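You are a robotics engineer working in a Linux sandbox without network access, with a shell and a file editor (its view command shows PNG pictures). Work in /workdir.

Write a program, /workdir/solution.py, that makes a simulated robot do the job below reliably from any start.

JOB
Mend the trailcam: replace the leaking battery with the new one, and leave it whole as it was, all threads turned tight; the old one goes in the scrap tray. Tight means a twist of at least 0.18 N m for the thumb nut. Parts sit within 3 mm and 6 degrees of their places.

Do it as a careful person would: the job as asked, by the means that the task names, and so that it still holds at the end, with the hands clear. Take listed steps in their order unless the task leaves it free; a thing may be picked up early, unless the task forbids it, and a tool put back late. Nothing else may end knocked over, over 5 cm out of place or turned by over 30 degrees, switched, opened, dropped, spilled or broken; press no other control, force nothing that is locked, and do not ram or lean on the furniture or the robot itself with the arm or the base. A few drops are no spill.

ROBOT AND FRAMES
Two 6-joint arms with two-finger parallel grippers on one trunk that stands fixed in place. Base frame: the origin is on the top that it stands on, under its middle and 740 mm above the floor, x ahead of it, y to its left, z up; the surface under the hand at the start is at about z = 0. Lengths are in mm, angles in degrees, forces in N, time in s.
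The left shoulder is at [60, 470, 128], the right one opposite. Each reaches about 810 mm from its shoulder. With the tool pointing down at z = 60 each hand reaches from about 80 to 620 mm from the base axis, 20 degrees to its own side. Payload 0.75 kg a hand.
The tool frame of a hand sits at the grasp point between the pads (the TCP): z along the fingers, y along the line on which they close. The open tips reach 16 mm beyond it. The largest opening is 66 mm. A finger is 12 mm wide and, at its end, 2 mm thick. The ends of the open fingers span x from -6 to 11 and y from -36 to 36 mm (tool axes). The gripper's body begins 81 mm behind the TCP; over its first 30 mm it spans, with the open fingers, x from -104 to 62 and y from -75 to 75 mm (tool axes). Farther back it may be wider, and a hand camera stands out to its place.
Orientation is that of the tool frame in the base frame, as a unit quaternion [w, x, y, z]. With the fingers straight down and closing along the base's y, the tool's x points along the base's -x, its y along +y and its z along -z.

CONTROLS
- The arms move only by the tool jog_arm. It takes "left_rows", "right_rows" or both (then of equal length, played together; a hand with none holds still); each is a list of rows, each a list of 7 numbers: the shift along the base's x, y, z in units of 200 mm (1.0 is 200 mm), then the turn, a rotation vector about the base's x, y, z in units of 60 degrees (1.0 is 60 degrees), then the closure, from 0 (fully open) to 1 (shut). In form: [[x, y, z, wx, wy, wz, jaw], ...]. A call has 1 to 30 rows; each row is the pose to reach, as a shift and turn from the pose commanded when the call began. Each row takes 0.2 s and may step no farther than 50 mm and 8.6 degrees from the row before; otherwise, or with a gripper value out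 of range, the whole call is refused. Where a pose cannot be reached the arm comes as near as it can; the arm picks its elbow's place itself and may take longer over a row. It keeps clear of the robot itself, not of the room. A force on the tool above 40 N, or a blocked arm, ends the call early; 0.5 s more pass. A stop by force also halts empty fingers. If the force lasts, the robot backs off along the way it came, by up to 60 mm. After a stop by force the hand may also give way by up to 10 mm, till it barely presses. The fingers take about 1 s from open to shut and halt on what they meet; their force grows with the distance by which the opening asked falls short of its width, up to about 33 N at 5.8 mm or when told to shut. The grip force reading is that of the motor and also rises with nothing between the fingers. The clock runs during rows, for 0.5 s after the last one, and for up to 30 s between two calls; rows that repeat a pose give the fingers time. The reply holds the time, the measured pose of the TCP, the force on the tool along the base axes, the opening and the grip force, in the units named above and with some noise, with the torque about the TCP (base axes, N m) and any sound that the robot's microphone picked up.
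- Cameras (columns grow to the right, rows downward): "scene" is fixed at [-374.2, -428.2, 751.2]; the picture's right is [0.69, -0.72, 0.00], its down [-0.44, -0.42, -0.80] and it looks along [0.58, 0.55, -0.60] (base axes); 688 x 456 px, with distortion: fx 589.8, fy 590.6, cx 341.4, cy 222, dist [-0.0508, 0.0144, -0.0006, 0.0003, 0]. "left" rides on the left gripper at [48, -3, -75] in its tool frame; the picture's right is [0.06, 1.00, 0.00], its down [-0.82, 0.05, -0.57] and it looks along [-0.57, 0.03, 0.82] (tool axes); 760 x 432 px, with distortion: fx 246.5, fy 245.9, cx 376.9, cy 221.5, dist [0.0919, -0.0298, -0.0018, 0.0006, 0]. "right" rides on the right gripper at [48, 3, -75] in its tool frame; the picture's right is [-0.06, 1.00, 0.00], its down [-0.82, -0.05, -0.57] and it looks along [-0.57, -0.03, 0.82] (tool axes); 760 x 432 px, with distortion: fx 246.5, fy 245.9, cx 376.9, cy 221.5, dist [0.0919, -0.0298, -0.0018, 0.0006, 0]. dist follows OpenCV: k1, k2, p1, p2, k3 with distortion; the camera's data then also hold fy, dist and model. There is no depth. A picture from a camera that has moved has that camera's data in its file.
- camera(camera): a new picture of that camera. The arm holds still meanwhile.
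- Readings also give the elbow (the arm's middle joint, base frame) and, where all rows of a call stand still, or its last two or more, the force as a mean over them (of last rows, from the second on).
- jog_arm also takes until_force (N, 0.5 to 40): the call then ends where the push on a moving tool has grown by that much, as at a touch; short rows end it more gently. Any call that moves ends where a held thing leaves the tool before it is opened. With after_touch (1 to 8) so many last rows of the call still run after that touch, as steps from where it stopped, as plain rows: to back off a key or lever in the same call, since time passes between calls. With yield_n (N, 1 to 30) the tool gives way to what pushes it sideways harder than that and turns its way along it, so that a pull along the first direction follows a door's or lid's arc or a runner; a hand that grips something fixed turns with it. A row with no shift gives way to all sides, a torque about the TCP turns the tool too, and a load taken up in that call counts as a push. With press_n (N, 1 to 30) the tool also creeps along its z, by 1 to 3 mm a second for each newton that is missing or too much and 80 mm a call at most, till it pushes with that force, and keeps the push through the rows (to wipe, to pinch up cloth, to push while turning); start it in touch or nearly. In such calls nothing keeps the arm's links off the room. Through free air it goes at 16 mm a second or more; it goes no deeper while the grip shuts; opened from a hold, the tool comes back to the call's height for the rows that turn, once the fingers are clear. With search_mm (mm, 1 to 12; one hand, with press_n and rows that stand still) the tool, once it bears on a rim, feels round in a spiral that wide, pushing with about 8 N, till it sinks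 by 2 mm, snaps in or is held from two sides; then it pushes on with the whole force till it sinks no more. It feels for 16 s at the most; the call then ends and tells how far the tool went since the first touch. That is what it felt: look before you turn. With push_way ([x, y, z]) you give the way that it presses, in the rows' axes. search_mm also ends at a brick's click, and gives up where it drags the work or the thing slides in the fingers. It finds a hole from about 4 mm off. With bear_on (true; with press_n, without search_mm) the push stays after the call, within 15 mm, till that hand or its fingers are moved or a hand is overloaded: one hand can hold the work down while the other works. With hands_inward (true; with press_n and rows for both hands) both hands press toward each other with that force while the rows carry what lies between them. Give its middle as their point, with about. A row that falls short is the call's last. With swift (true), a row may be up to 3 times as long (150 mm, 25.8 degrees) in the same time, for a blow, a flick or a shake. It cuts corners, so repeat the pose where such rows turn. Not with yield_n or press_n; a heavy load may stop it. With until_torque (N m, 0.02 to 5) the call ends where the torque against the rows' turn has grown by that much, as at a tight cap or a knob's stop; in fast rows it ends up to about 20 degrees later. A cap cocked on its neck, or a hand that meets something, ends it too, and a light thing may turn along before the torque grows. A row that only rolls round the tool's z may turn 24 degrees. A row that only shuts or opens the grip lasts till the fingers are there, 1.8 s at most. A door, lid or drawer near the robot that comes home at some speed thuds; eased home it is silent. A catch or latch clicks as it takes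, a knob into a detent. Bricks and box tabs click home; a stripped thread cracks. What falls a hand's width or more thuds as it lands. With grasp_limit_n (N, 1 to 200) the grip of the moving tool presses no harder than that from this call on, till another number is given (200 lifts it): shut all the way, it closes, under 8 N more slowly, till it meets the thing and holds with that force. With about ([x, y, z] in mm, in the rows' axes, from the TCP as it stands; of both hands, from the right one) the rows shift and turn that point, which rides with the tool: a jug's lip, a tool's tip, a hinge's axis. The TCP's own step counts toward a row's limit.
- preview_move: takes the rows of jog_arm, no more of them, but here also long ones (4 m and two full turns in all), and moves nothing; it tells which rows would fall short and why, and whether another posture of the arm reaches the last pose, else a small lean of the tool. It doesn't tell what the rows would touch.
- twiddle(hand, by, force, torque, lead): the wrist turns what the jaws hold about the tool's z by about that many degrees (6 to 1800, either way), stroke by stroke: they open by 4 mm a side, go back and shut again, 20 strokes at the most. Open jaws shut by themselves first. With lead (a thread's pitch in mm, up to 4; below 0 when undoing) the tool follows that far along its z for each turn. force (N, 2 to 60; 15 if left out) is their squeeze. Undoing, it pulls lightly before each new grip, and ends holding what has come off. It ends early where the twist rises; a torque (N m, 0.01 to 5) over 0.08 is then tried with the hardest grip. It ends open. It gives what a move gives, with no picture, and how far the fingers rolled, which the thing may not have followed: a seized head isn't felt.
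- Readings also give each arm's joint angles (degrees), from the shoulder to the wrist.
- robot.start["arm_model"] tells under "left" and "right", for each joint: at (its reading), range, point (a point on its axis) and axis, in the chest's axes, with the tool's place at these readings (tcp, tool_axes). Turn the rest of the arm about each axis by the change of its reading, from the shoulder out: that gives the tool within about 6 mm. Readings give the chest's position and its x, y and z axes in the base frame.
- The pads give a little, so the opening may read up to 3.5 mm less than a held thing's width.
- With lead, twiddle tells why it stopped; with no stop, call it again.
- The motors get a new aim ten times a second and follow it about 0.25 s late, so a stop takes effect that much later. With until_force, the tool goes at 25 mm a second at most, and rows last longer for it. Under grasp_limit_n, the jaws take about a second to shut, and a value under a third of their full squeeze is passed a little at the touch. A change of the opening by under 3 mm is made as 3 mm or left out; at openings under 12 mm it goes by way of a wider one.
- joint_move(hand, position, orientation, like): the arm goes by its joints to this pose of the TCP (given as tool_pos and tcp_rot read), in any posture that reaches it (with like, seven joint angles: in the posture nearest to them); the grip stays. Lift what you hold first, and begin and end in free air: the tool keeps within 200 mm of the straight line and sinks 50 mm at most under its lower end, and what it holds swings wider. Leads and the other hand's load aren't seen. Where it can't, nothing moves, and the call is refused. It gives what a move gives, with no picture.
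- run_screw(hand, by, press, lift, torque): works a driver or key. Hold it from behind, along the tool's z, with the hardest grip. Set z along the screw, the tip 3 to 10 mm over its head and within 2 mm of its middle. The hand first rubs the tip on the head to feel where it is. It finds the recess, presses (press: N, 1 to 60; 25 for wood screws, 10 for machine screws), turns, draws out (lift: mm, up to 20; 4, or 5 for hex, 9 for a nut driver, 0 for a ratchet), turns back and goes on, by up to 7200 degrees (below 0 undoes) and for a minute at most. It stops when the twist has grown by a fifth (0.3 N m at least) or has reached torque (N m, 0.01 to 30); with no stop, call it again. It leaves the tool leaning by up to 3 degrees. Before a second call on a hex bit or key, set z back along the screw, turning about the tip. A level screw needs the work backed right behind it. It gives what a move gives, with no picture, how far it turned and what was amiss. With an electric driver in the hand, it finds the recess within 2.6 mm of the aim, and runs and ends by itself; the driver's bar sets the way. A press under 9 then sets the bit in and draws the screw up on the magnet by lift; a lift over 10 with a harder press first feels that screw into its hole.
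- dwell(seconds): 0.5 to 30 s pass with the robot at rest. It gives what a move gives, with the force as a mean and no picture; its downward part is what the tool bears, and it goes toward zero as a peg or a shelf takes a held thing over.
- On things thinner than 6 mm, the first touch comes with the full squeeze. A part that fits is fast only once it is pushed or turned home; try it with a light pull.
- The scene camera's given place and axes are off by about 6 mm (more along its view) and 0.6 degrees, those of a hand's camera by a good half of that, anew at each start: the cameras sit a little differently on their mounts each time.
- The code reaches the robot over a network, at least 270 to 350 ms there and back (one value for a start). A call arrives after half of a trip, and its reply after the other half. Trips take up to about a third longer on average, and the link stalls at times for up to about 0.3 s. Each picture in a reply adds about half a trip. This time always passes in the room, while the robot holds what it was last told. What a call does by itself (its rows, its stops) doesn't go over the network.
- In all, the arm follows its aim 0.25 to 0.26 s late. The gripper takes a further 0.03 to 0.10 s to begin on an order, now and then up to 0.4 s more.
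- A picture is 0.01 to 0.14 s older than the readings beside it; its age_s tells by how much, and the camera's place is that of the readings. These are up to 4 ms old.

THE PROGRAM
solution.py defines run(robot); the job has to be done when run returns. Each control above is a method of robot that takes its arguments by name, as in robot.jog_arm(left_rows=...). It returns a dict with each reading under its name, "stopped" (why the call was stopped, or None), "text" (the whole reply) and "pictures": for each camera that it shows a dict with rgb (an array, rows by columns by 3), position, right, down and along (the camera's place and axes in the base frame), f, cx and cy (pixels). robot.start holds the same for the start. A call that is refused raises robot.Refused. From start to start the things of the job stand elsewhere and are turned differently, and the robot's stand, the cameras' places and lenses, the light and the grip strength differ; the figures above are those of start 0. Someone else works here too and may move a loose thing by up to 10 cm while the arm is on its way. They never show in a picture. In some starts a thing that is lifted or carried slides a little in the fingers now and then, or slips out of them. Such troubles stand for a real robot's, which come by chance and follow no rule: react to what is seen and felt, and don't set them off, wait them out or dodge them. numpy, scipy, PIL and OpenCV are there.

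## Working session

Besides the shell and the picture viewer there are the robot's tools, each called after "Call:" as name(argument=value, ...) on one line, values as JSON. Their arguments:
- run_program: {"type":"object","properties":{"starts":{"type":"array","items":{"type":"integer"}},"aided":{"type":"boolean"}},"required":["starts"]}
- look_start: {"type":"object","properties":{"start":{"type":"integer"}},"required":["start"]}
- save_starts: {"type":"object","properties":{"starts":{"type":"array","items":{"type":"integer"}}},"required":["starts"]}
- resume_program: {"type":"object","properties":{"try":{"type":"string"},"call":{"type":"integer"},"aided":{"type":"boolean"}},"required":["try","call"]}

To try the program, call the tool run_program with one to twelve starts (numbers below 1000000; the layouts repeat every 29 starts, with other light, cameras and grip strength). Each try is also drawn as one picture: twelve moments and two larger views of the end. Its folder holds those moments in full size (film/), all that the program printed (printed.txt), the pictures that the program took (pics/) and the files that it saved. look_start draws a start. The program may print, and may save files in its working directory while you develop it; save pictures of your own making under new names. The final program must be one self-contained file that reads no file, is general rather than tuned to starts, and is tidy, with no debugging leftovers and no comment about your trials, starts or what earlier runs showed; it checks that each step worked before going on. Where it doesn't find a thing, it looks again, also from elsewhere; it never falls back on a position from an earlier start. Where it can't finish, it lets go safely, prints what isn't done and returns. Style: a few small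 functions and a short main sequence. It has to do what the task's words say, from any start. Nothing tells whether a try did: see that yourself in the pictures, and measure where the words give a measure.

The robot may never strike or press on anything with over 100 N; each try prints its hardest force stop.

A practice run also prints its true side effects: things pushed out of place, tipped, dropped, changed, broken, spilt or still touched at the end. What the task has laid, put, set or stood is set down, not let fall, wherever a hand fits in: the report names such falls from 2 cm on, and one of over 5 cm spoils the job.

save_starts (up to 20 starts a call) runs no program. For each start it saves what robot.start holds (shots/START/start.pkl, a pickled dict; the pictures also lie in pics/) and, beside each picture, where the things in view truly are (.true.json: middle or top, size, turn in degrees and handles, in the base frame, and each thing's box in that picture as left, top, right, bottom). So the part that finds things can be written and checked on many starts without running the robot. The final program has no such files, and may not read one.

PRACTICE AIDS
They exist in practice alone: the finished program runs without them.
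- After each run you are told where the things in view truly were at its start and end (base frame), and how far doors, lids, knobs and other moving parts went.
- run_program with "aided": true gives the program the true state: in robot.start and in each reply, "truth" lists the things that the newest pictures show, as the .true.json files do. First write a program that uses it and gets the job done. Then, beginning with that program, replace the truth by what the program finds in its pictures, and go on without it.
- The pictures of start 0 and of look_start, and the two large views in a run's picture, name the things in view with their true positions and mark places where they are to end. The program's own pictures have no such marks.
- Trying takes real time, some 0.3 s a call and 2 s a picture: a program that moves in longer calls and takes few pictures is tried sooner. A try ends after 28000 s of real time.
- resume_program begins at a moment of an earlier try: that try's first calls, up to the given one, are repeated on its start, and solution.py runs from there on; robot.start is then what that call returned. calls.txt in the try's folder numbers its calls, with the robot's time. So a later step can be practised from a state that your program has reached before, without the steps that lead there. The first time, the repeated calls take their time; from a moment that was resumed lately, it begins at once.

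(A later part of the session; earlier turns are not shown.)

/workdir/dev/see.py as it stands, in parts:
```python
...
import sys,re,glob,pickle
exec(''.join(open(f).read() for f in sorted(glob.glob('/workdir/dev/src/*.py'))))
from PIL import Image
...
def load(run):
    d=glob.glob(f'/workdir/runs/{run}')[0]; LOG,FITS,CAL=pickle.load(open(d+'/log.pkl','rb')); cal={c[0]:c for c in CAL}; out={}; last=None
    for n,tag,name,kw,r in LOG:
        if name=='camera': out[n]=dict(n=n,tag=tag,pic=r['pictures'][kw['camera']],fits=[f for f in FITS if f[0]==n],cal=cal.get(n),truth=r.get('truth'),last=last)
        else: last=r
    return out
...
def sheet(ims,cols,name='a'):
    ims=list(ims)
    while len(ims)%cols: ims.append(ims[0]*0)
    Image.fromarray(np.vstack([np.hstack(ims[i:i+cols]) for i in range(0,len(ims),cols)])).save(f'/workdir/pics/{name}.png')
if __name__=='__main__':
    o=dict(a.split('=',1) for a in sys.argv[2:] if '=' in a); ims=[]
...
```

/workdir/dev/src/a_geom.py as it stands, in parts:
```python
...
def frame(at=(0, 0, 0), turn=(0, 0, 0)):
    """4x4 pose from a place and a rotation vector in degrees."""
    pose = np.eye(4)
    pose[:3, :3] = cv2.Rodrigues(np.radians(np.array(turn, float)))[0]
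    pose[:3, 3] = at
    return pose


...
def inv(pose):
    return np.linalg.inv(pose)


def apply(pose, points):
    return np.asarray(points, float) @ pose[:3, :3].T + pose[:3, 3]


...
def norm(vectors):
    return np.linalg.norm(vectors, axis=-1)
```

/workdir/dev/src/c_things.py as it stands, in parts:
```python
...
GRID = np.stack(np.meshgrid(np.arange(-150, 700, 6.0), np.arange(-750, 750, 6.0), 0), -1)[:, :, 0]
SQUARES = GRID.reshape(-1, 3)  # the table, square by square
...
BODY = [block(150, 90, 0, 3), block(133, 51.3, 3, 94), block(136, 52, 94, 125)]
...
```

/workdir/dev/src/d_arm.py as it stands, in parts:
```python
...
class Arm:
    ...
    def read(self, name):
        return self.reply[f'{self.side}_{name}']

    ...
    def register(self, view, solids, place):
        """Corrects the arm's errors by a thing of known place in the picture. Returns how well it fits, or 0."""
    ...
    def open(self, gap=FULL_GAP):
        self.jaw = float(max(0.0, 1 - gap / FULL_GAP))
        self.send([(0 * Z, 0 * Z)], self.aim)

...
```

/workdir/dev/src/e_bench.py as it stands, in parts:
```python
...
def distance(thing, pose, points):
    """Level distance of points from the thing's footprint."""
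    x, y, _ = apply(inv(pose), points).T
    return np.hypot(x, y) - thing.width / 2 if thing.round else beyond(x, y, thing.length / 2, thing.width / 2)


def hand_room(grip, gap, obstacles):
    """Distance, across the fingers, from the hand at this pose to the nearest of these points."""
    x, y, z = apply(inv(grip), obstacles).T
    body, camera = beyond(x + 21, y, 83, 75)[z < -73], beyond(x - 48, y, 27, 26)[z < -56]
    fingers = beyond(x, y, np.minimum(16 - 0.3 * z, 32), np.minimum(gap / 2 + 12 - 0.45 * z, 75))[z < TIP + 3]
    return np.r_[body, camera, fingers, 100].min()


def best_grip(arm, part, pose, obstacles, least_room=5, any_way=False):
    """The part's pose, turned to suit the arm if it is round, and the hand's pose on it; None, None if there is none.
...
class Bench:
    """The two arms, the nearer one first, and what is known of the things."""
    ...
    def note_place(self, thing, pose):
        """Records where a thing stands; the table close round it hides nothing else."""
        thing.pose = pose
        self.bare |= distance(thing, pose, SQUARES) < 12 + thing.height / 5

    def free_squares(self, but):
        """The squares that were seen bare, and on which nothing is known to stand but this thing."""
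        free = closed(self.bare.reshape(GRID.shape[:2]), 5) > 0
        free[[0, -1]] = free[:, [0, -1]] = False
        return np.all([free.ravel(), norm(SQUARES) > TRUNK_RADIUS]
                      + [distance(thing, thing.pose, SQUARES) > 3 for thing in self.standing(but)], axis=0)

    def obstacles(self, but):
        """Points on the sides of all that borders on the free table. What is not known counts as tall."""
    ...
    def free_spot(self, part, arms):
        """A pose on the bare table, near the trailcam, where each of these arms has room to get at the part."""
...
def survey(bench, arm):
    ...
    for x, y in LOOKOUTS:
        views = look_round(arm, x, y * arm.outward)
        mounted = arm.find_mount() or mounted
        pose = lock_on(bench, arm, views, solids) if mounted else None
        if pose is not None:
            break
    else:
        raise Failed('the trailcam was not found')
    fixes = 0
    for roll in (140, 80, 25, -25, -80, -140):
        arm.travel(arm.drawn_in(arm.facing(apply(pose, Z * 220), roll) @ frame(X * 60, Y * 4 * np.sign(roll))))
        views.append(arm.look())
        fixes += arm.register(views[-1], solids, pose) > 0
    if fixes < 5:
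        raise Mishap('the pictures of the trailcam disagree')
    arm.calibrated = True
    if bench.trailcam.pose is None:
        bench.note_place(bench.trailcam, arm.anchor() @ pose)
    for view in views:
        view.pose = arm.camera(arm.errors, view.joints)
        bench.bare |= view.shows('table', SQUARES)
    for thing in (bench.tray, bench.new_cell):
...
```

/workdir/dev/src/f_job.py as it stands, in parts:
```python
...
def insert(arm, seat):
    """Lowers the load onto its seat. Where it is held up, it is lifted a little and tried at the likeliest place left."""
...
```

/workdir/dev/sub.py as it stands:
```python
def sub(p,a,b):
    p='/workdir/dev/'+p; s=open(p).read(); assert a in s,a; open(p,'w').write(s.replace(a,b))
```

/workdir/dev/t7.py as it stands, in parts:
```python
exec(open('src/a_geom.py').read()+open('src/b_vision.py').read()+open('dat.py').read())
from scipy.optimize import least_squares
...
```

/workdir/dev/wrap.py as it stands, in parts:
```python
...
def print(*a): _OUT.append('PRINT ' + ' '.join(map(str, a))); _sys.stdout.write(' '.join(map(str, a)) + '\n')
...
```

Call:
run_program(starts=[39,40,41,42,43,44,45,46,47,48], aided=true)

```text
start 39: the program ran to its end; ended at 127 s after 59 calls; force stops 0; side effects: none; picture: runs/016_start39/film.png
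truly, at the start (base frame, mm): new battery middle [128.0, 62.0, 25.0], turned -74.0 degrees; top cover middle [290.0, 120.0, 145.0], turned -90.0 degrees; thumb nut middle [290.0, 176.0, 174.0], turned -90.0 degrees; thumb nut middle [290.0, 64.0, 174.0], turned -90.0 degrees; cam scrap top [257.0, 343.0, 4.0], turned -101.0 degrees; leaflet middle [522.0, 446.0, 133.0], turned -102.0 degrees; scrap tray middle [257.0, 343.0, 13.0], turned -101.0 degrees
truly, at the end (base frame, mm): new battery middle [128.0, 62.0, 25.0], turned -74.0 degrees; top cover middle [290.0, 120.0, 145.0], turned -90.0 degrees; thumb nut middle [290.0, 176.0, 174.0], turned -90.0 degrees; thumb nut middle [290.0, 64.0, 174.0], turned -90.0 degrees; cam scrap top [257.0, 343.0, 4.0], turned -101.0 degrees; scrap tray middle [257.0, 343.0, 13.0], turned -101.0 degrees; leaflet middle [522.0, 446.0, 133.0], turned -102.0 degrees
left trailcam [287. 119.] 90 scrap tray [255. 342.] 79 new battery [123.  61.] 0

start 40: the program ran to its end; ended at 126 s after 59 calls; force stops 0; side effects: none; picture: runs/016_start40/film.png
truly, at the start (base frame, mm): new battery middle [129.0, 106.0, 25.0], turned -96.0 degrees; top cover middle [290.0, 120.0, 145.0], turned -90.0 degrees; thumb nut middle [290.0, 176.0, 174.0], turned -90.0 degrees; thumb nut middle [290.0, 64.0, 174.0], turned -90.0 degrees; cam scrap top [215.0, 258.0, 4.0], turned 3.0 degrees; scrap tray middle [215.0, 258.0, 13.0], turned 3.0 degrees; leaflet middle [625.0, 394.0, 133.0], turned -83.0 degrees
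truly, at the end (base frame, mm): new battery middle [129.0, 106.0, 25.0], turned -96.0 degrees; top cover middle [290.0, 120.0, 145.0], turned -90.0 degrees; thumb nut middle [290.0, 176.0, 174.0], turned -90.0 degrees; thumb nut middle [290.0, 64.0, 174.0], turned -90.0 degrees; cam scrap top [215.0, 258.0, 4.0], turned 3.0 degrees; scrap tray middle [215.0, 258.0, 13.0], turned 3.0 degrees; leaflet middle [625.0, 394.0, 133.0], turned -83.0 degrees
left trailcam [292. 114.] 89 scrap tray [218. 254.] -176 new battery [129. 101.] 0

start 41: the program ran to its end; ended at 126 s after 59 calls; force stops 0; side effects: none; picture: runs/016_start41/film.png
truly, at the start (base frame, mm): new battery middle [167.0, 245.0, 25.0], turned -82.0 degrees; top cover middle [240.0, 120.0, 145.0], turned -90.0 degrees; thumb nut middle [240.0, 176.0, 174.0], turned -90.0 degrees; thumb nut middle [240.0, 64.0, 174.0], turned -90.0 degrees; cam scrap top [76.0, 162.0, 4.0], turned 67.0 degrees; leaflet middle [568.0, 461.0, 133.0], turned -78.0 degrees; mug middle [598.0, -393.0, 48.0], turned -60.0 degrees
truly, at the end (base frame, mm): new battery middle [167.0, 245.0, 25.0], turned -82.0 degrees; top cover middle [240.0, 120.0, 145.0], turned -90.0 degrees; thumb nut middle [240.0, 176.0, 174.0], turned -90.0 degrees; thumb nut middle [240.0, 64.0, 174.0], turned -90.0 degrees; cam scrap top [76.0, 162.0, 4.0], turned 67.0 degrees; scrap tray middle [76.0, 162.0, 13.0], turned 67.0 degrees; leaflet middle [568.0, 461.0, 133.0], turned -78.0 degrees
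left trailcam [240. 119.] 90 scrap tray [ 76. 161.] 68 new battery [167. 244.] 0

start 42: the program ran to its end; ended at 126 s after 59 calls; force stops 0; side effects: none; picture: runs/016_start42/film.png
truly, at the start (base frame, mm): new battery middle [242.0, 32.0, 25.0], turned 63.0 degrees; top cover middle [140.0, 70.0, 145.0], turned -90.0 degrees; thumb nut middle [140.0, 126.0, 174.0], turned -90.0 degrees; thumb nut middle [140.0, 14.0, 174.0], turned -90.0 degrees; cam scrap top [14.0, 304.0, 4.0], turned -98.0 degrees; leaflet middle [391.0, 383.0, 133.0], turned -96.0 degrees; mug middle [498.0, -443.0, 48.0], turned -60.0 degrees; scrap tray middle [14.0, 304.0, 13.0], turned -98.0 degrees
truly, at the end (base frame, mm): new battery middle [242.0, 32.0, 25.0], turned 63.0 degrees; top cover middle [140.0, 70.0, 145.0], turned -90.0 degrees; thumb nut middle [140.0, 126.0, 174.0], turned -90.0 degrees; thumb nut middle [140.0, 14.0, 174.0], turned -90.0 degrees; cam scrap top [14.0, 304.0, 4.0], turned -98.0 degrees; leaflet middle [391.0, 383.0, 133.0], turned -96.0 degrees; scrap tray middle [14.0, 304.0, 13.0], turned -98.0 degrees
left trailcam [136.  69.] 90 scrap tray [ 13. 309.] 83 new battery [238.  32.] 0

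start 43: the program ran to its end; ended at 123 s after 59 calls; force stops 0; side effects: none; picture: runs/016_start43/film.png
truly, at the start (base frame, mm): new battery middle [271.0, 184.0, 25.0], turned -102.0 degrees; top cover middle [140.0, 70.0, 145.0], turned -90.0 degrees; thumb nut middle [140.0, 126.0, 174.0], turned -90.0 degrees; thumb nut middle [140.0, 14.0, 174.0], turned -90.0 degrees; cam scrap top [177.0, 230.0, 4.0], turned 64.0 degrees; leaflet middle [432.0, 361.0, 133.0], turned -92.0 degrees; mug middle [498.0, -443.0, 48.0], turned -60.0 degrees; scrap tray middle [177.0, 230.0, 13.0], turned 64.0 degrees
truly, at the end (base frame, mm): new battery middle [271.0, 184.0, 25.0], turned -102.0 degrees; top cover middle [140.0, 70.0, 145.0], turned -90.0 degrees; thumb nut middle [140.0, 126.0, 174.0], turned -90.0 degrees; thumb nut middle [140.0, 14.0, 174.0], turned -90.0 degrees; cam scrap top [177.0, 230.0, 4.0], turned 64.0 degrees; leaflet middle [432.0, 361.0, 133.0], turned -92.0 degrees; scrap tray middle [177.0, 230.0, 13.0], turned 64.0 degrees
left trailcam [142.  70.] 90 scrap tray [178. 230.] 65 new battery [272. 185.] 0

start 44: the program ran to its end; ended at 157 s after 72 calls; force stops 0; side effects: none; picture: runs/016_start44/film.png
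truly, at the start (base frame, mm): new battery middle [155.0, -68.0, 25.0], turned -59.0 degrees; top cover middle [290.0, 120.0, 145.0], turned -90.0 degrees; thumb nut middle [290.0, 176.0, 174.0], turned -90.0 degrees; thumb nut middle [290.0, 64.0, 174.0], turned -90.0 degrees; cam scrap top [226.0, 261.0, 4.0], turned 53.0 degrees; scrap tray middle [226.0, 261.0, 13.0], turned 53.0 degrees; leaflet middle [574.0, 420.0, 133.0], turned -108.0 degrees
truly, at the end (base frame, mm): new battery middle [155.0, -68.0, 25.0], turned -59.0 degrees; top cover middle [290.0, 120.0, 145.0], turned -90.0 degrees; thumb nut middle [290.0, 176.0, 174.0], turned -90.0 degrees; thumb nut middle [290.0, 64.0, 174.0], turned -90.0 degrees; cam scrap top [226.0, 261.0, 4.0], turned 53.0 degrees; scrap tray middle [226.0, 261.0, 13.0], turned 53.0 degrees; leaflet middle [574.0, 420.0, 133.0], turned -108.0 degrees
left trailcam [282. 116.] 90 scrap tray [219. 257.] 52 new battery [146. -72.] 0

start 45: the program ran to its end; ended at 124 s after 59 calls; force stops 0; side effects: none; picture: runs/016_start45/film.png
truly, at the start (base frame, mm): new battery middle [173.0, 59.0, 25.0], turned 43.0 degrees; top cover middle [290.0, 120.0, 145.0], turned -90.0 degrees; thumb nut middle [290.0, 176.0, 174.0], turned -90.0 degrees; thumb nut middle [290.0, 64.0, 174.0], turned -90.0 degrees; cam scrap top [283.0, 287.0, 4.0], turned -134.0 degrees; scrap tray middle [283.0, 287.0, 13.0], turned -134.0 degrees; leaflet middle [625.0, 410.0, 133.0], turned -84.0 degrees
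truly, at the end (base frame, mm): new battery middle [173.0, 59.0, 25.0], turned 43.0 degrees; top cover middle [290.0, 120.0, 145.0], turned -90.0 degrees; thumb nut middle [290.0, 176.0, 174.0], turned -90.0 degrees; thumb nut middle [290.0, 64.0, 174.0], turned -90.0 degrees; cam scrap top [283.0, 287.0, 4.0], turned -134.0 degrees; scrap tray middle [283.0, 287.0, 13.0], turned -134.0 degrees; leaflet middle [625.0, 410.0, 133.0], turned -84.0 degrees
left trailcam [288. 122.] 91 scrap tray [279. 290.] 47 new battery [172.  58.] 0

start 46: the program ran to its end; ended at 128 s after 59 calls; force stops 0; side effects: none; picture: runs/016_start46/film.png
truly, at the start (base frame, mm): new battery middle [182.0, -132.0, 25.0], turned -30.0 degrees; top cover middle [240.0, 120.0, 145.0], turned -90.0 degrees; thumb nut middle [240.0, 176.0, 174.0], turned -90.0 degrees; thumb nut middle [240.0, 64.0, 174.0], turned -90.0 degrees; cam scrap top [358.0, 335.0, 4.0], turned -119.0 degrees; scrap tray middle [358.0, 335.0, 13.0], turned -119.0 degrees; mug middle [598.0, -393.0, 48.0], turned -60.0 degrees; leaflet middle [581.0, 500.0, 133.0], turned -82.0 degrees
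truly, at the end (base frame, mm): new battery middle [182.0, -132.0, 25.0], turned -30.0 degrees; top cover middle [240.0, 120.0, 145.0], turned -90.0 degrees; thumb nut middle [240.0, 176.0, 174.0], turned -90.0 degrees; thumb nut middle [240.0, 64.0, 174.0], turned -90.0 degrees; cam scrap top [358.0, 335.0, 4.0], turned -119.0 degrees; scrap tray middle [358.0, 335.0, 13.0], turned -119.0 degrees; leaflet middle [581.0, 500.0, 133.0], turned -82.0 degrees
left trailcam [237. 117.] 90 scrap tray [358. 333.] 60 new battery [ 176. -136.] 0

start 47: the program ran to its end; ended at 123 s after 58 calls; force stops 0; side effects: none; picture: runs/016_start47/film.png
truly, at the start (base frame, mm): new battery middle [179.0, -124.0, 25.0], turned 62.0 degrees; top cover middle [290.0, 70.0, 145.0], turned -90.0 degrees; thumb nut middle [290.0, 126.0, 174.0], turned -90.0 degrees; thumb nut middle [290.0, 14.0, 174.0], turned -90.0 degrees; cam scrap top [244.0, 254.0, 4.0], turned -54.0 degrees; scrap tray middle [244.0, 254.0, 13.0], turned -54.0 degrees; leaflet middle [511.0, 373.0, 133.0], turned -111.0 degrees; mug middle [648.0, -443.0, 48.0], turned -60.0 degrees
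truly, at the end (base frame, mm): new battery middle [179.0, -124.0, 25.0], turned 62.0 degrees; top cover middle [290.0, 70.0, 145.0], turned -90.0 degrees; thumb nut middle [290.0, 126.0, 174.0], turned -90.0 degrees; thumb nut middle [290.0, 14.0, 174.0], turned -90.0 degrees; cam scrap top [244.0, 254.0, 4.0], turned -54.0 degrees; leaflet middle [511.0, 373.0, 133.0], turned -111.0 degrees; scrap tray middle [244.0, 254.0, 13.0], turned -54.0 degrees
left trailcam [291.  70.] 90 scrap tray [243. 256.] 126 new battery [ 182. -124.] 0

start 48: the program ran to its end; ended at 131 s after 59 calls; force stops 0; side effects: none; picture: runs/016_start48/film.png
truly, at the start (base frame, mm): new battery middle [267.0, 62.0, 25.0], turned 62.0 degrees; top cover middle [140.0, 70.0, 145.0], turned -90.0 degrees; thumb nut middle [140.0, 126.0, 174.0], turned -90.0 degrees; thumb nut middle [140.0, 14.0, 174.0], turned -90.0 degrees; cam scrap top [197.0, 203.0, 4.0], turned -100.0 degrees; leaflet middle [406.0, 421.0, 133.0], turned -94.0 degrees; mug middle [498.0, -443.0, 48.0], turned -60.0 degrees; scrap tray middle [197.0, 203.0, 13.0], turned -100.0 degrees
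truly, at the end (base frame, mm): new battery middle [267.0, 62.0, 25.0], turned 62.0 degrees; top cover middle [140.0, 70.0, 145.0], turned -90.0 degrees; thumb nut middle [140.0, 126.0, 174.0], turned -90.0 degrees; thumb nut middle [140.0, 14.0, 174.0], turned -90.0 degrees; cam scrap top [197.0, 203.0, 4.0], turned -100.0 degrees; leaflet middle [406.0, 421.0, 133.0], turned -94.0 degrees; scrap tray middle [197.0, 203.0, 13.0], turned -100.0 degrees
left trailcam [132.  69.] 89 scrap tray [193. 201.] 80 new battery [259.  58.] 0
```

Call:
run_program(starts=[49,50,51,52,53,54,55,56,57], aided=true)

```text
start 49: the program ran to its end; ended at 133 s after 59 calls; force stops 0; side effects: none; picture: runs/017_start49/film.png
truly, at the start (base frame, mm): top cover middle [290.0, 120.0, 145.0], turned -90.0 degrees; thumb nut middle [290.0, 176.0, 174.0], turned -90.0 degrees; thumb nut middle [290.0, 64.0, 174.0], turned -90.0 degrees; cam scrap top [230.0, 271.0, 4.0], turned -177.0 degrees; leaflet middle [597.0, 440.0, 133.0], turned -107.0 degrees; scrap tray middle [230.0, 271.0, 13.0], turned -177.0 degrees
truly, at the end (base frame, mm): new battery middle [120.0, 187.0, 25.0], turned 5.0 degrees; top cover middle [290.0, 120.0, 145.0], turned -90.0 degrees; thumb nut middle [290.0, 176.0, 174.0], turned -90.0 degrees; thumb nut middle [290.0, 64.0, 174.0], turned -90.0 degrees; cam scrap top [230.0, 271.0, 4.0], turned -177.0 degrees; scrap tray middle [230.0, 271.0, 13.0], turned -177.0 degrees; leaflet middle [597.0, 440.0, 133.0], turned -107.0 degrees
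left trailcam [287. 119.] 90 scrap tray [227. 269.] -177 new battery [116. 186.] 0

start 50: the program ran to its end; ended at 128 s after 59 calls; force stops 0; side effects: none; picture: runs/017_start50/film.png
truly, at the start (base frame, mm): new battery middle [191.0, 223.0, 25.0], turned -26.0 degrees; top cover middle [140.0, 70.0, 145.0], turned -90.0 degrees; thumb nut middle [140.0, 126.0, 174.0], turned -90.0 degrees; thumb nut middle [140.0, 14.0, 174.0], turned -90.0 degrees; cam scrap top [58.0, 230.0, 4.0], turned -90.0 degrees; leaflet middle [369.0, 355.0, 133.0], turned -102.0 degrees; mug middle [498.0, -443.0, 48.0], turned -60.0 degrees; scrap tray middle [58.0, 230.0, 13.0], turned -90.0 degrees
truly, at the end (base frame, mm): new battery middle [191.0, 223.0, 25.0], turned -26.0 degrees; top cover middle [140.0, 70.0, 145.0], turned -90.0 degrees; thumb nut middle [140.0, 126.0, 174.0], turned -90.0 degrees; thumb nut middle [140.0, 14.0, 174.0], turned -90.0 degrees; cam scrap top [58.0, 230.0, 4.0], turned -90.0 degrees; leaflet middle [369.0, 355.0, 133.0], turned -102.0 degrees; scrap tray middle [58.0, 230.0, 13.0], turned -90.0 degrees
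left trailcam [131.  67.] 89 scrap tray [ 51. 228.] 89 new battery [184. 219.] 0

start 51: the program ran to its end; ended at 127 s after 59 calls; force stops 0; side effects: none; picture: runs/017_start51/film.png
truly, at the start (base frame, mm): new battery middle [113.0, 118.0, 25.0], turned -55.0 degrees; top cover middle [240.0, 70.0, 145.0], turned -90.0 degrees; thumb nut middle [240.0, 126.0, 174.0], turned -90.0 degrees; thumb nut middle [240.0, 14.0, 174.0], turned -90.0 degrees; cam scrap top [141.0, 265.0, 4.0], turned -53.0 degrees; scrap tray middle [141.0, 265.0, 13.0], turned -53.0 degrees; leaflet middle [537.0, 460.0, 133.0], turned -107.0 degrees; mug middle [598.0, -443.0, 48.0], turned -60.0 degrees
truly, at the end (base frame, mm): new battery middle [113.0, 118.0, 25.0], turned -55.0 degrees; top cover middle [240.0, 70.0, 145.0], turned -90.0 degrees; thumb nut middle [240.0, 126.0, 174.0], turned -90.0 degrees; thumb nut middle [240.0, 14.0, 174.0], turned -90.0 degrees; cam scrap top [141.0, 265.0, 4.0], turned -53.0 degrees; scrap tray middle [141.0, 265.0, 13.0], turned -53.0 degrees; leaflet middle [537.0, 460.0, 133.0], turned -107.0 degrees
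left trailcam [234.  65.] 89 scrap tray [139. 262.] 126 new battery [106. 115.] 0

start 52: the program ran to its end; ended at 127 s after 59 calls; force stops 0; side effects: none; picture: runs/017_start52/film.png
truly, at the start (base frame, mm): new battery middle [329.0, 58.0, 25.0], turned -67.0 degrees; top cover middle [240.0, 70.0, 145.0], turned -90.0 degrees; thumb nut middle [240.0, 126.0, 174.0], turned -90.0 degrees; thumb nut middle [240.0, 14.0, 174.0], turned -90.0 degrees; cam scrap top [259.0, 298.0, 4.0], turned -130.0 degrees; scrap tray middle [259.0, 298.0, 13.0], turned -130.0 degrees; leaflet middle [549.0, 398.0, 133.0], turned -90.0 degrees; mug middle [598.0, -443.0, 48.0], turned -60.0 degrees
truly, at the end (base frame, mm): new battery middle [329.0, 58.0, 25.0], turned -67.0 degrees; top cover middle [240.0, 70.0, 145.0], turned -90.0 degrees; thumb nut middle [240.0, 126.0, 174.0], turned -90.0 degrees; thumb nut middle [240.0, 14.0, 174.0], turned -90.0 degrees; cam scrap top [259.0, 298.0, 4.0], turned -130.0 degrees; scrap tray middle [259.0, 298.0, 13.0], turned -130.0 degrees; leaflet middle [549.0, 398.0, 133.0], turned -90.0 degrees
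left trailcam [238.  69.] 90 scrap tray [257. 299.] 50 new battery [327.  57.] 0

start 53: the program ran to its end; ended at 128 s after 59 calls; force stops 0; side effects: none; picture: runs/017_start53/film.png
truly, at the start (base frame, mm): new battery middle [318.0, 221.0, 25.0], turned -158.0 degrees; top cover middle [240.0, 70.0, 145.0], turned -90.0 degrees; thumb nut middle [240.0, 126.0, 174.0], turned -90.0 degrees; thumb nut middle [240.0, 14.0, 174.0], turned -90.0 degrees; cam scrap top [281.0, 384.0, 4.0], turned -111.0 degrees; scrap tray middle [281.0, 384.0, 13.0], turned -111.0 degrees; leaflet middle [533.0, 435.0, 133.0], turned -88.0 degrees; mug middle [598.0, -443.0, 48.0], turned -60.0 degrees
truly, at the end (base frame, mm): new battery middle [318.0, 221.0, 25.0], turned -158.0 degrees; top cover middle [240.0, 70.0, 145.0], turned -90.0 degrees; thumb nut middle [240.0, 126.0, 174.0], turned -90.0 degrees; thumb nut middle [240.0, 14.0, 174.0], turned -90.0 degrees; cam scrap top [281.0, 384.0, 4.0], turned -111.0 degrees; scrap tray middle [281.0, 384.0, 13.0], turned -111.0 degrees; leaflet middle [533.0, 435.0, 133.0], turned -88.0 degrees
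left trailcam [232.  64.] 89 scrap tray [278. 378.] 68 new battery [314. 214.] 0

start 54: the program ran to its end; ended at 126 s after 59 calls; force stops 0; side effects: none; picture: runs/017_start54/film.png
truly, at the start (base frame, mm): new battery middle [138.0, -175.0, 25.0], turned -45.0 degrees; top cover middle [140.0, 70.0, 145.0], turned -90.0 degrees; thumb nut middle [140.0, 126.0, 174.0], turned -90.0 degrees; thumb nut middle [140.0, 14.0, 174.0], turned -90.0 degrees; cam scrap top [59.0, 270.0, 4.0], turned 68.0 degrees; leaflet middle [386.0, 477.0, 133.0], turned -101.0 degrees; mug middle [498.0, -443.0, 48.0], turned -60.0 degrees; scrap tray middle [59.0, 270.0, 13.0], turned 68.0 degrees
truly, at the end (base frame, mm): new battery middle [138.0, -175.0, 25.0], turned -45.0 degrees; top cover middle [140.0, 70.0, 145.0], turned -90.0 degrees; thumb nut middle [140.0, 126.0, 174.0], turned -90.0 degrees; thumb nut middle [140.0, 14.0, 174.0], turned -90.0 degrees; cam scrap top [59.0, 270.0, 4.0], turned 68.0 degrees; leaflet middle [386.0, 477.0, 133.0], turned -101.0 degrees; scrap tray middle [59.0, 270.0, 13.0], turned 68.0 degrees
left trailcam [150.  75.] 92 scrap tray [ 64. 272.] 70 new battery [ 154. -171.] 0

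start 55: the program ran to its end; ended at 130 s after 59 calls; force stops 0; side effects: none; picture: runs/017_start55/film.png
truly, at the start (base frame, mm): new battery middle [215.0, 257.0, 25.0], turned -131.0 degrees; top cover middle [190.0, 120.0, 145.0], turned -90.0 degrees; thumb nut middle [190.0, 176.0, 174.0], turned -90.0 degrees; thumb nut middle [190.0, 64.0, 174.0], turned -90.0 degrees; leaflet middle [417.0, 328.0, 133.0], turned -107.0 degrees; mug middle [548.0, -393.0, 48.0], turned -60.0 degrees
truly, at the end (base frame, mm): top cover middle [190.0, 120.0, 145.0], turned -90.0 degrees; thumb nut middle [190.0, 176.0, 174.0], turned -90.0 degrees; thumb nut middle [190.0, 64.0, 174.0], turned -90.0 degrees; cam scrap top [101.0, 268.0, 4.0], turned -129.0 degrees; leaflet middle [417.0, 328.0, 133.0], turned -107.0 degrees; scrap tray middle [101.0, 268.0, 13.0], turned -129.0 degrees
left trailcam [186. 126.] 91 scrap tray [ 96. 275.] 52 new battery [209. 262.] 0

start 56: the program ran to its end; ended at 130 s after 59 calls; force stops 0; side effects: none; picture: runs/017_start56/film.png
truly, at the start (base frame, mm): new battery middle [287.0, 46.0, 25.0], turned -14.0 degrees; top cover middle [140.0, 70.0, 145.0], turned -90.0 degrees; thumb nut middle [140.0, 126.0, 174.0], turned -90.0 degrees; thumb nut middle [140.0, 14.0, 174.0], turned -90.0 degrees; cam scrap top [75.0, 225.0, 4.0], turned -170.0 degrees; leaflet middle [354.0, 383.0, 133.0], turned -98.0 degrees; mug middle [498.0, -443.0, 48.0], turned -60.0 degrees; scrap tray middle [75.0, 225.0, 13.0], turned -170.0 degrees
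truly, at the end (base frame, mm): new battery middle [287.0, 46.0, 25.0], turned -14.0 degrees; top cover middle [140.0, 70.0, 145.0], turned -90.0 degrees; thumb nut middle [140.0, 126.0, 174.0], turned -90.0 degrees; thumb nut middle [140.0, 14.0, 174.0], turned -90.0 degrees; cam scrap top [75.0, 225.0, 4.0], turned -170.0 degrees; leaflet middle [354.0, 383.0, 133.0], turned -98.0 degrees; scrap tray middle [75.0, 225.0, 13.0], turned -170.0 degrees
left trailcam [159.  75.] 91 scrap tray [ 91. 230.] 11 new battery [306.  52.] 0

start 57: the program ran to its end; ended at 131 s after 59 calls; force stops 0; side effects: none; picture: runs/017_start57/film.png
truly, at the start (base frame, mm): new battery middle [165.0, -163.0, 25.0], turned -155.0 degrees; top cover middle [190.0, 120.0, 145.0], turned -90.0 degrees; thumb nut middle [190.0, 176.0, 174.0], turned -90.0 degrees; thumb nut middle [190.0, 64.0, 174.0], turned -90.0 degrees; cam scrap top [138.0, 281.0, 4.0], turned -62.0 degrees; leaflet middle [488.0, 403.0, 133.0], turned -81.0 degrees; mug middle [548.0, -393.0, 48.0], turned -60.0 degrees; scrap tray middle [138.0, 281.0, 13.0], turned -62.0 degrees
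truly, at the end (base frame, mm): new battery middle [165.0, -163.0, 25.0], turned -155.0 degrees; top cover middle [190.0, 120.0, 145.0], turned -90.0 degrees; thumb nut middle [190.0, 176.0, 174.0], turned -90.0 degrees; thumb nut middle [190.0, 64.0, 174.0], turned -90.0 degrees; cam scrap top [138.0, 281.0, 4.0], turned -62.0 degrees; leaflet middle [488.0, 403.0, 133.0], turned -81.0 degrees; scrap tray middle [138.0, 281.0, 13.0], turned -62.0 degrees
left trailcam [186. 117.] 89 scrap tray [137. 278.] 117 new battery [ 154. -166.] 0
```

```bash
cd /workdir/runs; for d in 01[567]_start*; do echo -n "$d: "; grep -A3 "survey/look PICTURE" $d/out.txt | awk '/PICTURE/{if(s)printf "%s ", s; s=""} /fit share/{s=$4"/"$6} END{print s}'; done
```

```text
015_start29: 0.97/458 0.95/418 0.94/451 0.92/492 0.99/371 0.95/436 0.97/469 0.93/341 0.99/463 0.92/462 0.97/398 0.97/443
015_start30: 0.47/440 0.49/400 0.97/423 0.95/486 0.99/362 0.98/511 0.97/424 0.99/427 0.96/402 0.99/438 0.96/397 0.98/460 0.97/213 0.97/399 0.92/479 0.96/497 0.99/316 0.99/180
015_start31: 0.94/356 0.96/438 0.96/418 0.98/476 0.93/380 0.92/537 0.97/366 0.99/377 0.96/465 0.97/424 0.95/394 0.98/293
015_start32: 0.94/449 0.95/432 0.95/445 0.96/496 0.98/374 0.96/502 0.93/420 0.98/357 0.93/495 0.95/573 0.88/398 0.88/317
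015_start33: 0.97/438 0.96/435 0.98/408 0.98/475 0.99/369 0.97/527 0.99/364 0.99/382 1.00/466 0.96/421 0.96/394 0.98/296
015_start34: 0.97/384 1.00/466 0.99/503 0.99/362 0.99/461 0.99/466 0.95/188 0.94/362 1.00/542 0.95/472 0.98/303 0.95/172
015_start35: 0.98/396 0.96/425 0.95/413 0.94/483 0.95/402 0.93/592 0.97/325 0.98/374 0.94/486 1.00/454 0.94/380 0.97/255
015_start36: 0.88/445 0.91/432 1.00/447 0.96/491 0.99/371 0.97/510 0.99/254 0.99/336 0.97/529 0.97/472 0.97/367 0.97/224
015_start37: 0.96/436 0.94/395 0.96/454 0.98/489 0.99/368 0.97/503 0.94/473 0.98/389 0.96/476 0.97/579 0.93/379 0.96/351
015_start38: 0.99/442 0.97/417 1.00/443 0.97/486 0.99/363 0.98/502 0.99/478 0.98/326 0.96/460 0.98/458 0.93/401 0.98/479
016_start39: 0.95/344 0.96/431 0.98/447 0.98/390 0.94/403 0.97/453 0.97/207 0.96/395 0.88/467 0.98/491 0.99/321 0.98/186
016_start40: 0.99/352 0.96/453 0.95/571 0.97/402 0.99/398 0.97/423 0.99/199 0.92/372 0.98/543 0.97/469 0.98/308 0.98/190
016_start41: 0.91/434 0.96/440 0.97/406 1.00/461 0.98/375 0.89/542 0.99/219 0.99/388 1.00/542 0.98/461 0.99/337 0.96/217
016_start42: 0.93/392 0.94/364 0.95/451 0.99/494 0.98/368 0.95/509 0.94/473 0.99/383 0.96/481 0.94/532 0.90/392 0.94/350
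016_start43: 0.98/440 0.97/374 0.96/522 1.00/500 0.99/375 0.98/502 0.91/469 0.99/381 0.95/473 0.95/544 0.90/391 0.94/346
016_start44: 0.96/359 0.98/447 0.98/447 0.96/405 0.89/391 0.99/456 0.97/204 0.98/387 0.91/515 0.96/502 0.99/314 0.85/183
016_start45: 0.98/447 1.00/434 0.97/410 0.97/474 0.96/401 0.93/590 0.96/208 0.94/394 0.96/512 0.96/491 0.98/319 0.99/178
016_start46: 0.99/375 0.97/437 0.96/472 0.98/393 0.98/395 0.99/459 0.99/232 0.98/398 0.99/531 0.98/461 0.99/357 0.96/217
016_start47: 0.99/433 0.99/430 0.98/402 0.99/440 0.89/400 0.94/462 0.99/279 0.99/377 0.94/526 0.98/419 0.98/354 0.98/230
016_start48: 0.93/394 0.95/424 0.93/441 0.94/491 0.98/370 0.95/508 0.95/440 0.98/359 0.95/484 0.94/525 0.90/381 0.96/312
017_start49: 0.95/359 0.98/453 0.99/449 0.98/404 0.96/394 0.97/424 0.97/196 0.95/351 0.94/529 0.94/495 1.00/304 0.97/158
017_start50: 0.92/434 0.94/432 0.92/443 0.96/489 0.92/370 0.96/510 0.94/473 0.93/383 0.96/481 0.95/525 0.90/403 0.95/349
017_start51: 0.94/369 0.98/421 0.99/404 0.95/421 0.97/404 0.96/463 0.98/352 0.99/377 0.98/454 0.99/455 0.98/390 0.98/286
017_start52: 0.95/423 0.96/441 0.94/415 0.99/483 0.97/415 0.91/588 0.98/313 0.98/373 0.97/459 1.00/454 0.94/373 0.96/274
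017_start53: 0.99/438 0.97/439 0.96/403 0.98/469 0.97/399 0.93/582 0.98/331 0.98/387 0.92/491 1.00/480 0.96/394 0.95/262
017_start54: 0.96/437 0.95/348 0.93/490 0.99/502 0.99/351 0.99/484 0.95/445 0.99/362 0.97/471 0.92/462 0.95/367 0.98/336
017_start55: 0.91/416 0.96/437 0.98/405 0.97/472 0.89/372 0.90/526 0.88/245 0.91/381 0.89/536 0.92/475 0.99/355 0.98/228
017_start56: 0.95/440 0.94/397 0.91/451 0.94/491 0.99/374 0.95/509 0.93/456 0.97/376 0.92/473 0.98/518 0.93/379 0.96/331
017_start57: 0.96/375 0.97/425 0.93/402 0.99/454 0.98/393 0.97/466 0.98/250 0.99/366 0.98/520 0.96/477 0.99/365 0.99/223
```

```bash
cd /workdir/dev; cat > /tmp/e3.py <<'EOF'
import sys,re; sys.path.insert(0,'/workdir/dev')
from sub import sub
B='src/e_bench.py'
sub(B,"    fixes = 0\n","    misfits = []\n")
sub(B,"        fixes += arm.register(views[-1], solids, pose) > 0\n    if fixes < 5:","        if not arm.register(views[-1], solids, pose):\n            misfits.append(views[-1])\n    if sum(not arm.register(view, solids, pose) for view in misfits) > 1:")
EOF
python3 /tmp/e3.py
cat >> sub.py <<'EOF'
def cut(f,a,b,new):
    s=open(f).read(); i=s.index(a); j=s.index(b,i); open(f,'w').write(s[:i]+new+s[j:])
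G='src/a_geom.py'; V='src/b_vision.py'; A='src/d_arm.py'; B='src/e_bench.py'; J='src/f_job.py'; C='src/c_things.py'
EOF
cat > plan.py <<'EOF'
from see import *
import time
class R: start={}
def mk(d):
    k=pickle.load(open(d+'/bench.pkl','rb')); b=Bench(R); b.bare=k['bare'].copy()
    b.trailcam.pose,b.tray.pose,b.new_cell.pose=k['cam'],k['tray'],k['cell']
    for a in b.arms: a.errors=k['err'][a.side]
    b.arms.sort(key=lambda arm: norm((arm.shoulder-k['cam'])[:2,3]))
    if b.arms[0].side=='right': b.bare=k['bare2'].copy()
    return b,k
def lean(g): return round(np.degrees(np.arccos(min(1,-g[2,2]))))
def get(b,p,pose):
    ob=b.obstacles(p)
    for a in b.arms:
        q,g=best_grip(a,p,pose,ob,any_way=True)
        if q is not None: return a,q,g
    return None,None,None
def draw(b,extra,name):
    im=cv2.cvtColor(np.uint8(b.free_squares(None)).reshape(GRID.shape[:2])*170,8)
    for t,c in((b.trailcam,(0,120,0)),(b.tray,(255,0,0)),(b.cover,(0,255,0)),(b.bar,(255,140,0)),(b.new_cell,(0,80,255)),*[(n,(255,0,255)) for n in b.nuts]):
        im[(distance(t,t.pose,SQUARES)<0).reshape(GRID.shape[:2])]=c
    for p,c in extra: im[(norm((SQUARES-p)[:,:2])<6).reshape(GRID.shape[:2])]=c
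    im=cv2.resize(np.ascontiguousarray(im[60:,:120].transpose(1,0,2)[::-1,::-1]),None,fx=1.7,fy=1.7,interpolation=0)
    cv2.putText(im,name,(280,20),0,.6,(255,255,0),2); return im
if __name__=='__main__':
  ims=[]; rng=np.random.default_rng(0); tot={}
  for d in sorted(glob.glob('/workdir/runs/01[567]_start*')):
    b,k=mk(d); arm=b.arms[0]; o=[d[-2:]]; t0=time.time(); ex=[]
    for p in (*b.nuts,b.cover,b.bar):
        p.rise=None; arm.load,arm.hold=p,inv(p.grip)
        q=b.free_spot(p,{arm}); b.note_place(p,q); arm.load=None; o.append(f'{q[:2,3].astype(int)}')
    t1=time.time()-t0; c=b.cells[1]; c.rise=None; arm.load,arm.hold=c,inv(c.grip)
    q,g=best_grip(arm,c,b.tray.pose,b.obstacles(b.tray))
    o.append('tray '+('%.0f'%hand_room(g,46,b.obstacles(b.tray)) if q is not None else f'relay {b.free_spot(c,set(b.arms))[:2,3]}')); arm.load=None
    bad=[]
    for p in (b.tray,b.new_cell,b.bar,b.cover,*b.nuts):
        n=f=0; ob=b.obstacles(p); free=b.free_squares(p); p0=p.pose
        for i in range(int(sys.argv[1])+1):
            an=rng.uniform(0,7); q=frame(np.array([np.cos(an),np.sin(an),0])*rng.uniform(60,100)*(i>0))@p0
            if i and(distance(p,q,ob).min()<15 or not free[norm(SQUARES-q[:3,3]).argmin()] or distance(p,q,apply(b.trailcam.pose,BODY[0].samples[:,0])).min()<5): continue
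            n+=1; p.pose=q
            if p is b.tray:
                ok=False
                for a in b.arms: a.load,a.hold=c,inv(c.grip); ok|=best_grip(a,c,q,ob)[0] is not None; a.load=None
            else:
                a,qq,g=get(b,p,q); ok=a is not None; s=''
                if ok and (a is not arm or lean(g)):
                    a.load,a.hold=p,inv(g)@qq; keep=b.bare.copy()
                    if a is not arm: b.bare|=k['bare2']
                    try: s=b.free_spot(p,{a,arm})[:3,3]; ex+=[(s,(0,255,255))]*(i==0)
                    except Failed: ok=False; s='NOSPOT'; bad.append('nospot')
                    a.load=None; b.bare=keep
                if i==0 and p is b.new_cell: o.append(f'cell {a and a.side} lean {a and lean(g)} {s}')
            if not ok: f+=1; ex.append((q[:3,3],(255,255,0)))
        p.pose=p0; tot[p.name]=tot.get(p.name,0)+np.array([f,n])
        if f: bad.append(f'{p.name} {f}/{n}')
    print(*o,bad,'%.1fs'%t1,flush=True); ims.append(draw(b,ex,d[-2:]))
  print(tot); sheet(ims,5)
EOF
time python3 plan.py 12
```

```text
29 [ 324 -126] [ 252 -216] [ 378 -234] [  72 -216] tray relay [306.   0.] cell right lean 15 [ 252. -306.    0.] ['contact bar 3/11'] 3.1s
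30 [108 162] [144 252] [270 558] [ 54 198] tray 50 cell left lean 0  ['cover 5/9'] 2.7s
31 [ 72 180] [126 252] [252 540] [414  72] tray 27 cell left lean 0  ['scrap tray 1/3', 'contact bar 2/10', 'cover 5/9', 'thumb nut 1/9'] 2.5s
32 [162 270] [378  72] [270 -18] [450  90] tray 31 cell left lean 15 [216. 234.   0.] ['scrap tray 1/9', 'nospot', 'nospot', 'nospot', 'contact bar 4/6', 'thumb nut 2/12'] 2.6s
33 [234 306] [378 162] [288 450] [432  90] tray 47 cell left lean 0  ['contact bar 1/11', 'cover 7/11'] 2.8s
34 [ 90 162] [414 288] [342 378] [360 504] tray 33 cell left lean 0  ['scrap tray 1/5', 'new battery 1/10'] 3.3s
35 [ 72 180] [162 252] [306 432] [396  72] tray 35 cell left lean 15 [ 72. 270.   0.] ['scrap tray 1/4', 'contact bar 1/10', 'cover 5/12'] 2.8s
36 [306 306] [360 144] [288 450] [ 54 162] tray relay [126. -36.] cell left lean 0  ['scrap tray 1/6', 'contact bar 4/8', 'cover 3/11', 'thumb nut 2/10'] 2.9s
37 [288 108] [216 288] [396  54] [252 540] tray 25 cell left lean 30 [234. 198.   0.] ['scrap tray 2/7', 'contact bar 7/9', 'thumb nut 1/8'] 2.6s
38 [ 54 180] [324 126] [270 468] [396  54] tray 40 cell left lean 30 [252. 180.   0.] ['scrap tray 1/7', 'cover 5/8', 'thumb nut 1/10'] 2.6s
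39 [108 162] [144 252] [288 540] [ 54 198] tray 30 cell left lean 0  ['scrap tray 4/6', 'new battery 1/12', 'contact bar 3/9', 'cover 4/11'] 2.9s
40 [342 324] [ 90 180] [324 468] [432 234] tray 20 cell left lean 0  ['contact bar 5/11'] 3.0s
41 [306 324] [396 198] [306 468] [378 324] tray 28 cell left lean 0  ['contact bar 2/4', 'cover 2/10'] 2.9s
42 [162 270] [108 252] [396  54] [288 -18] tray relay [216. -54.] cell left lean 0  ['scrap tray 1/2', 'cover 4/8', 'thumb nut 3/10', 'thumb nut 1/7'] 2.7s
43 [ 54 252] [270  72] [414  54] [252 396] tray 21 cell left lean 30 [ 54. 162.   0.] ['contact bar 4/6', 'thumb nut 3/6'] 2.7s
44 [108 162] [288 378] [306 522] [ 54 216] tray 21 cell left lean 0  ['contact bar 6/10'] 3.0s
45 [108 162] [144 252] [342 450] [414 216] tray 22 cell left lean 0  ['contact bar 2/7'] 3.0s
46 [ 72 162] [396 198] [162 288] [306 522] tray 23 cell left lean 15 [342. 126.   0.] ['contact bar 3/12', 'cover 2/6', 'thumb nut 1/12'] 2.9s
47 [126 180] [ 54 234] [288 450] [144  36] tray 21 cell left lean 15 [ 54. 162.   0.] ['contact bar 8/11', 'cover 6/13'] 3.1s
48 [ 54 252] [324 108] [414  54] [270 -36] tray 5 cell left lean 0  ['scrap tray 1/5', 'contact bar 1/4', 'nospot', 'nospot', 'nospot', 'cover 4/7', 'thumb nut 3/6'] 2.3s
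49 [324 378] [ 54 234] [324 522] [414 162] tray 23 cell left lean 0  ['contact bar 1/8', 'thumb nut 1/11'] 3.1s
50 [270  54] [306 -18] [198 630] [162 288] tray 34 cell left lean 15 [216.   0.   0.] ['scrap tray 1/9', 'new battery 4/9', 'contact bar 2/3', 'cover 4/5'] 3.2s
51 [ 54 180] [252 306] [360 126] [288 468] tray 45 cell left lean 0  ['new battery 2/11', 'contact bar 6/13', 'cover 2/8'] 2.6s
52 [ 72 180] [126 252] [306 504] [396 108] tray 67 cell left lean 15 [342. 216.   0.] ['scrap tray 1/8', 'contact bar 3/8', 'cover 2/12'] 2.8s
53 [ 72 180] [198 270] [ 54 270] [360  90] tray 35 cell left lean 0  ['scrap tray 1/8', 'contact bar 3/10', 'cover 1/3', 'thumb nut 1/6'] 2.6s
54 [324 126] [270 180] [396  54] [486 162] tray 31 cell left lean 30 [180. 252.   0.] ['contact bar 2/6', 'thumb nut 1/9'] 2.8s
55 [252 612] [ 54 126] [306   0] [144 -54] tray 22 cell left lean 15 [ 54. 180.   0.] ['scrap tray 1/4', 'new battery 2/7', 'nospot', 'nospot', 'nospot', 'contact bar 4/8', 'thumb nut 1/10'] 3.3sTraceback (most recent call last):
  File "/workdir/dev/plan.py", line 31, in <module>
    q=b.free_spot(p,{arm}); b.note_place(p,q); arm.load=None; o.append(f'{q[:2,3].astype(int)}')
  File "<string>", line 688, in free_spot
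see.Failed: there is no free place for the cover

real	7m48.366s
user	7m41.574s
sys	0m6.325s
```

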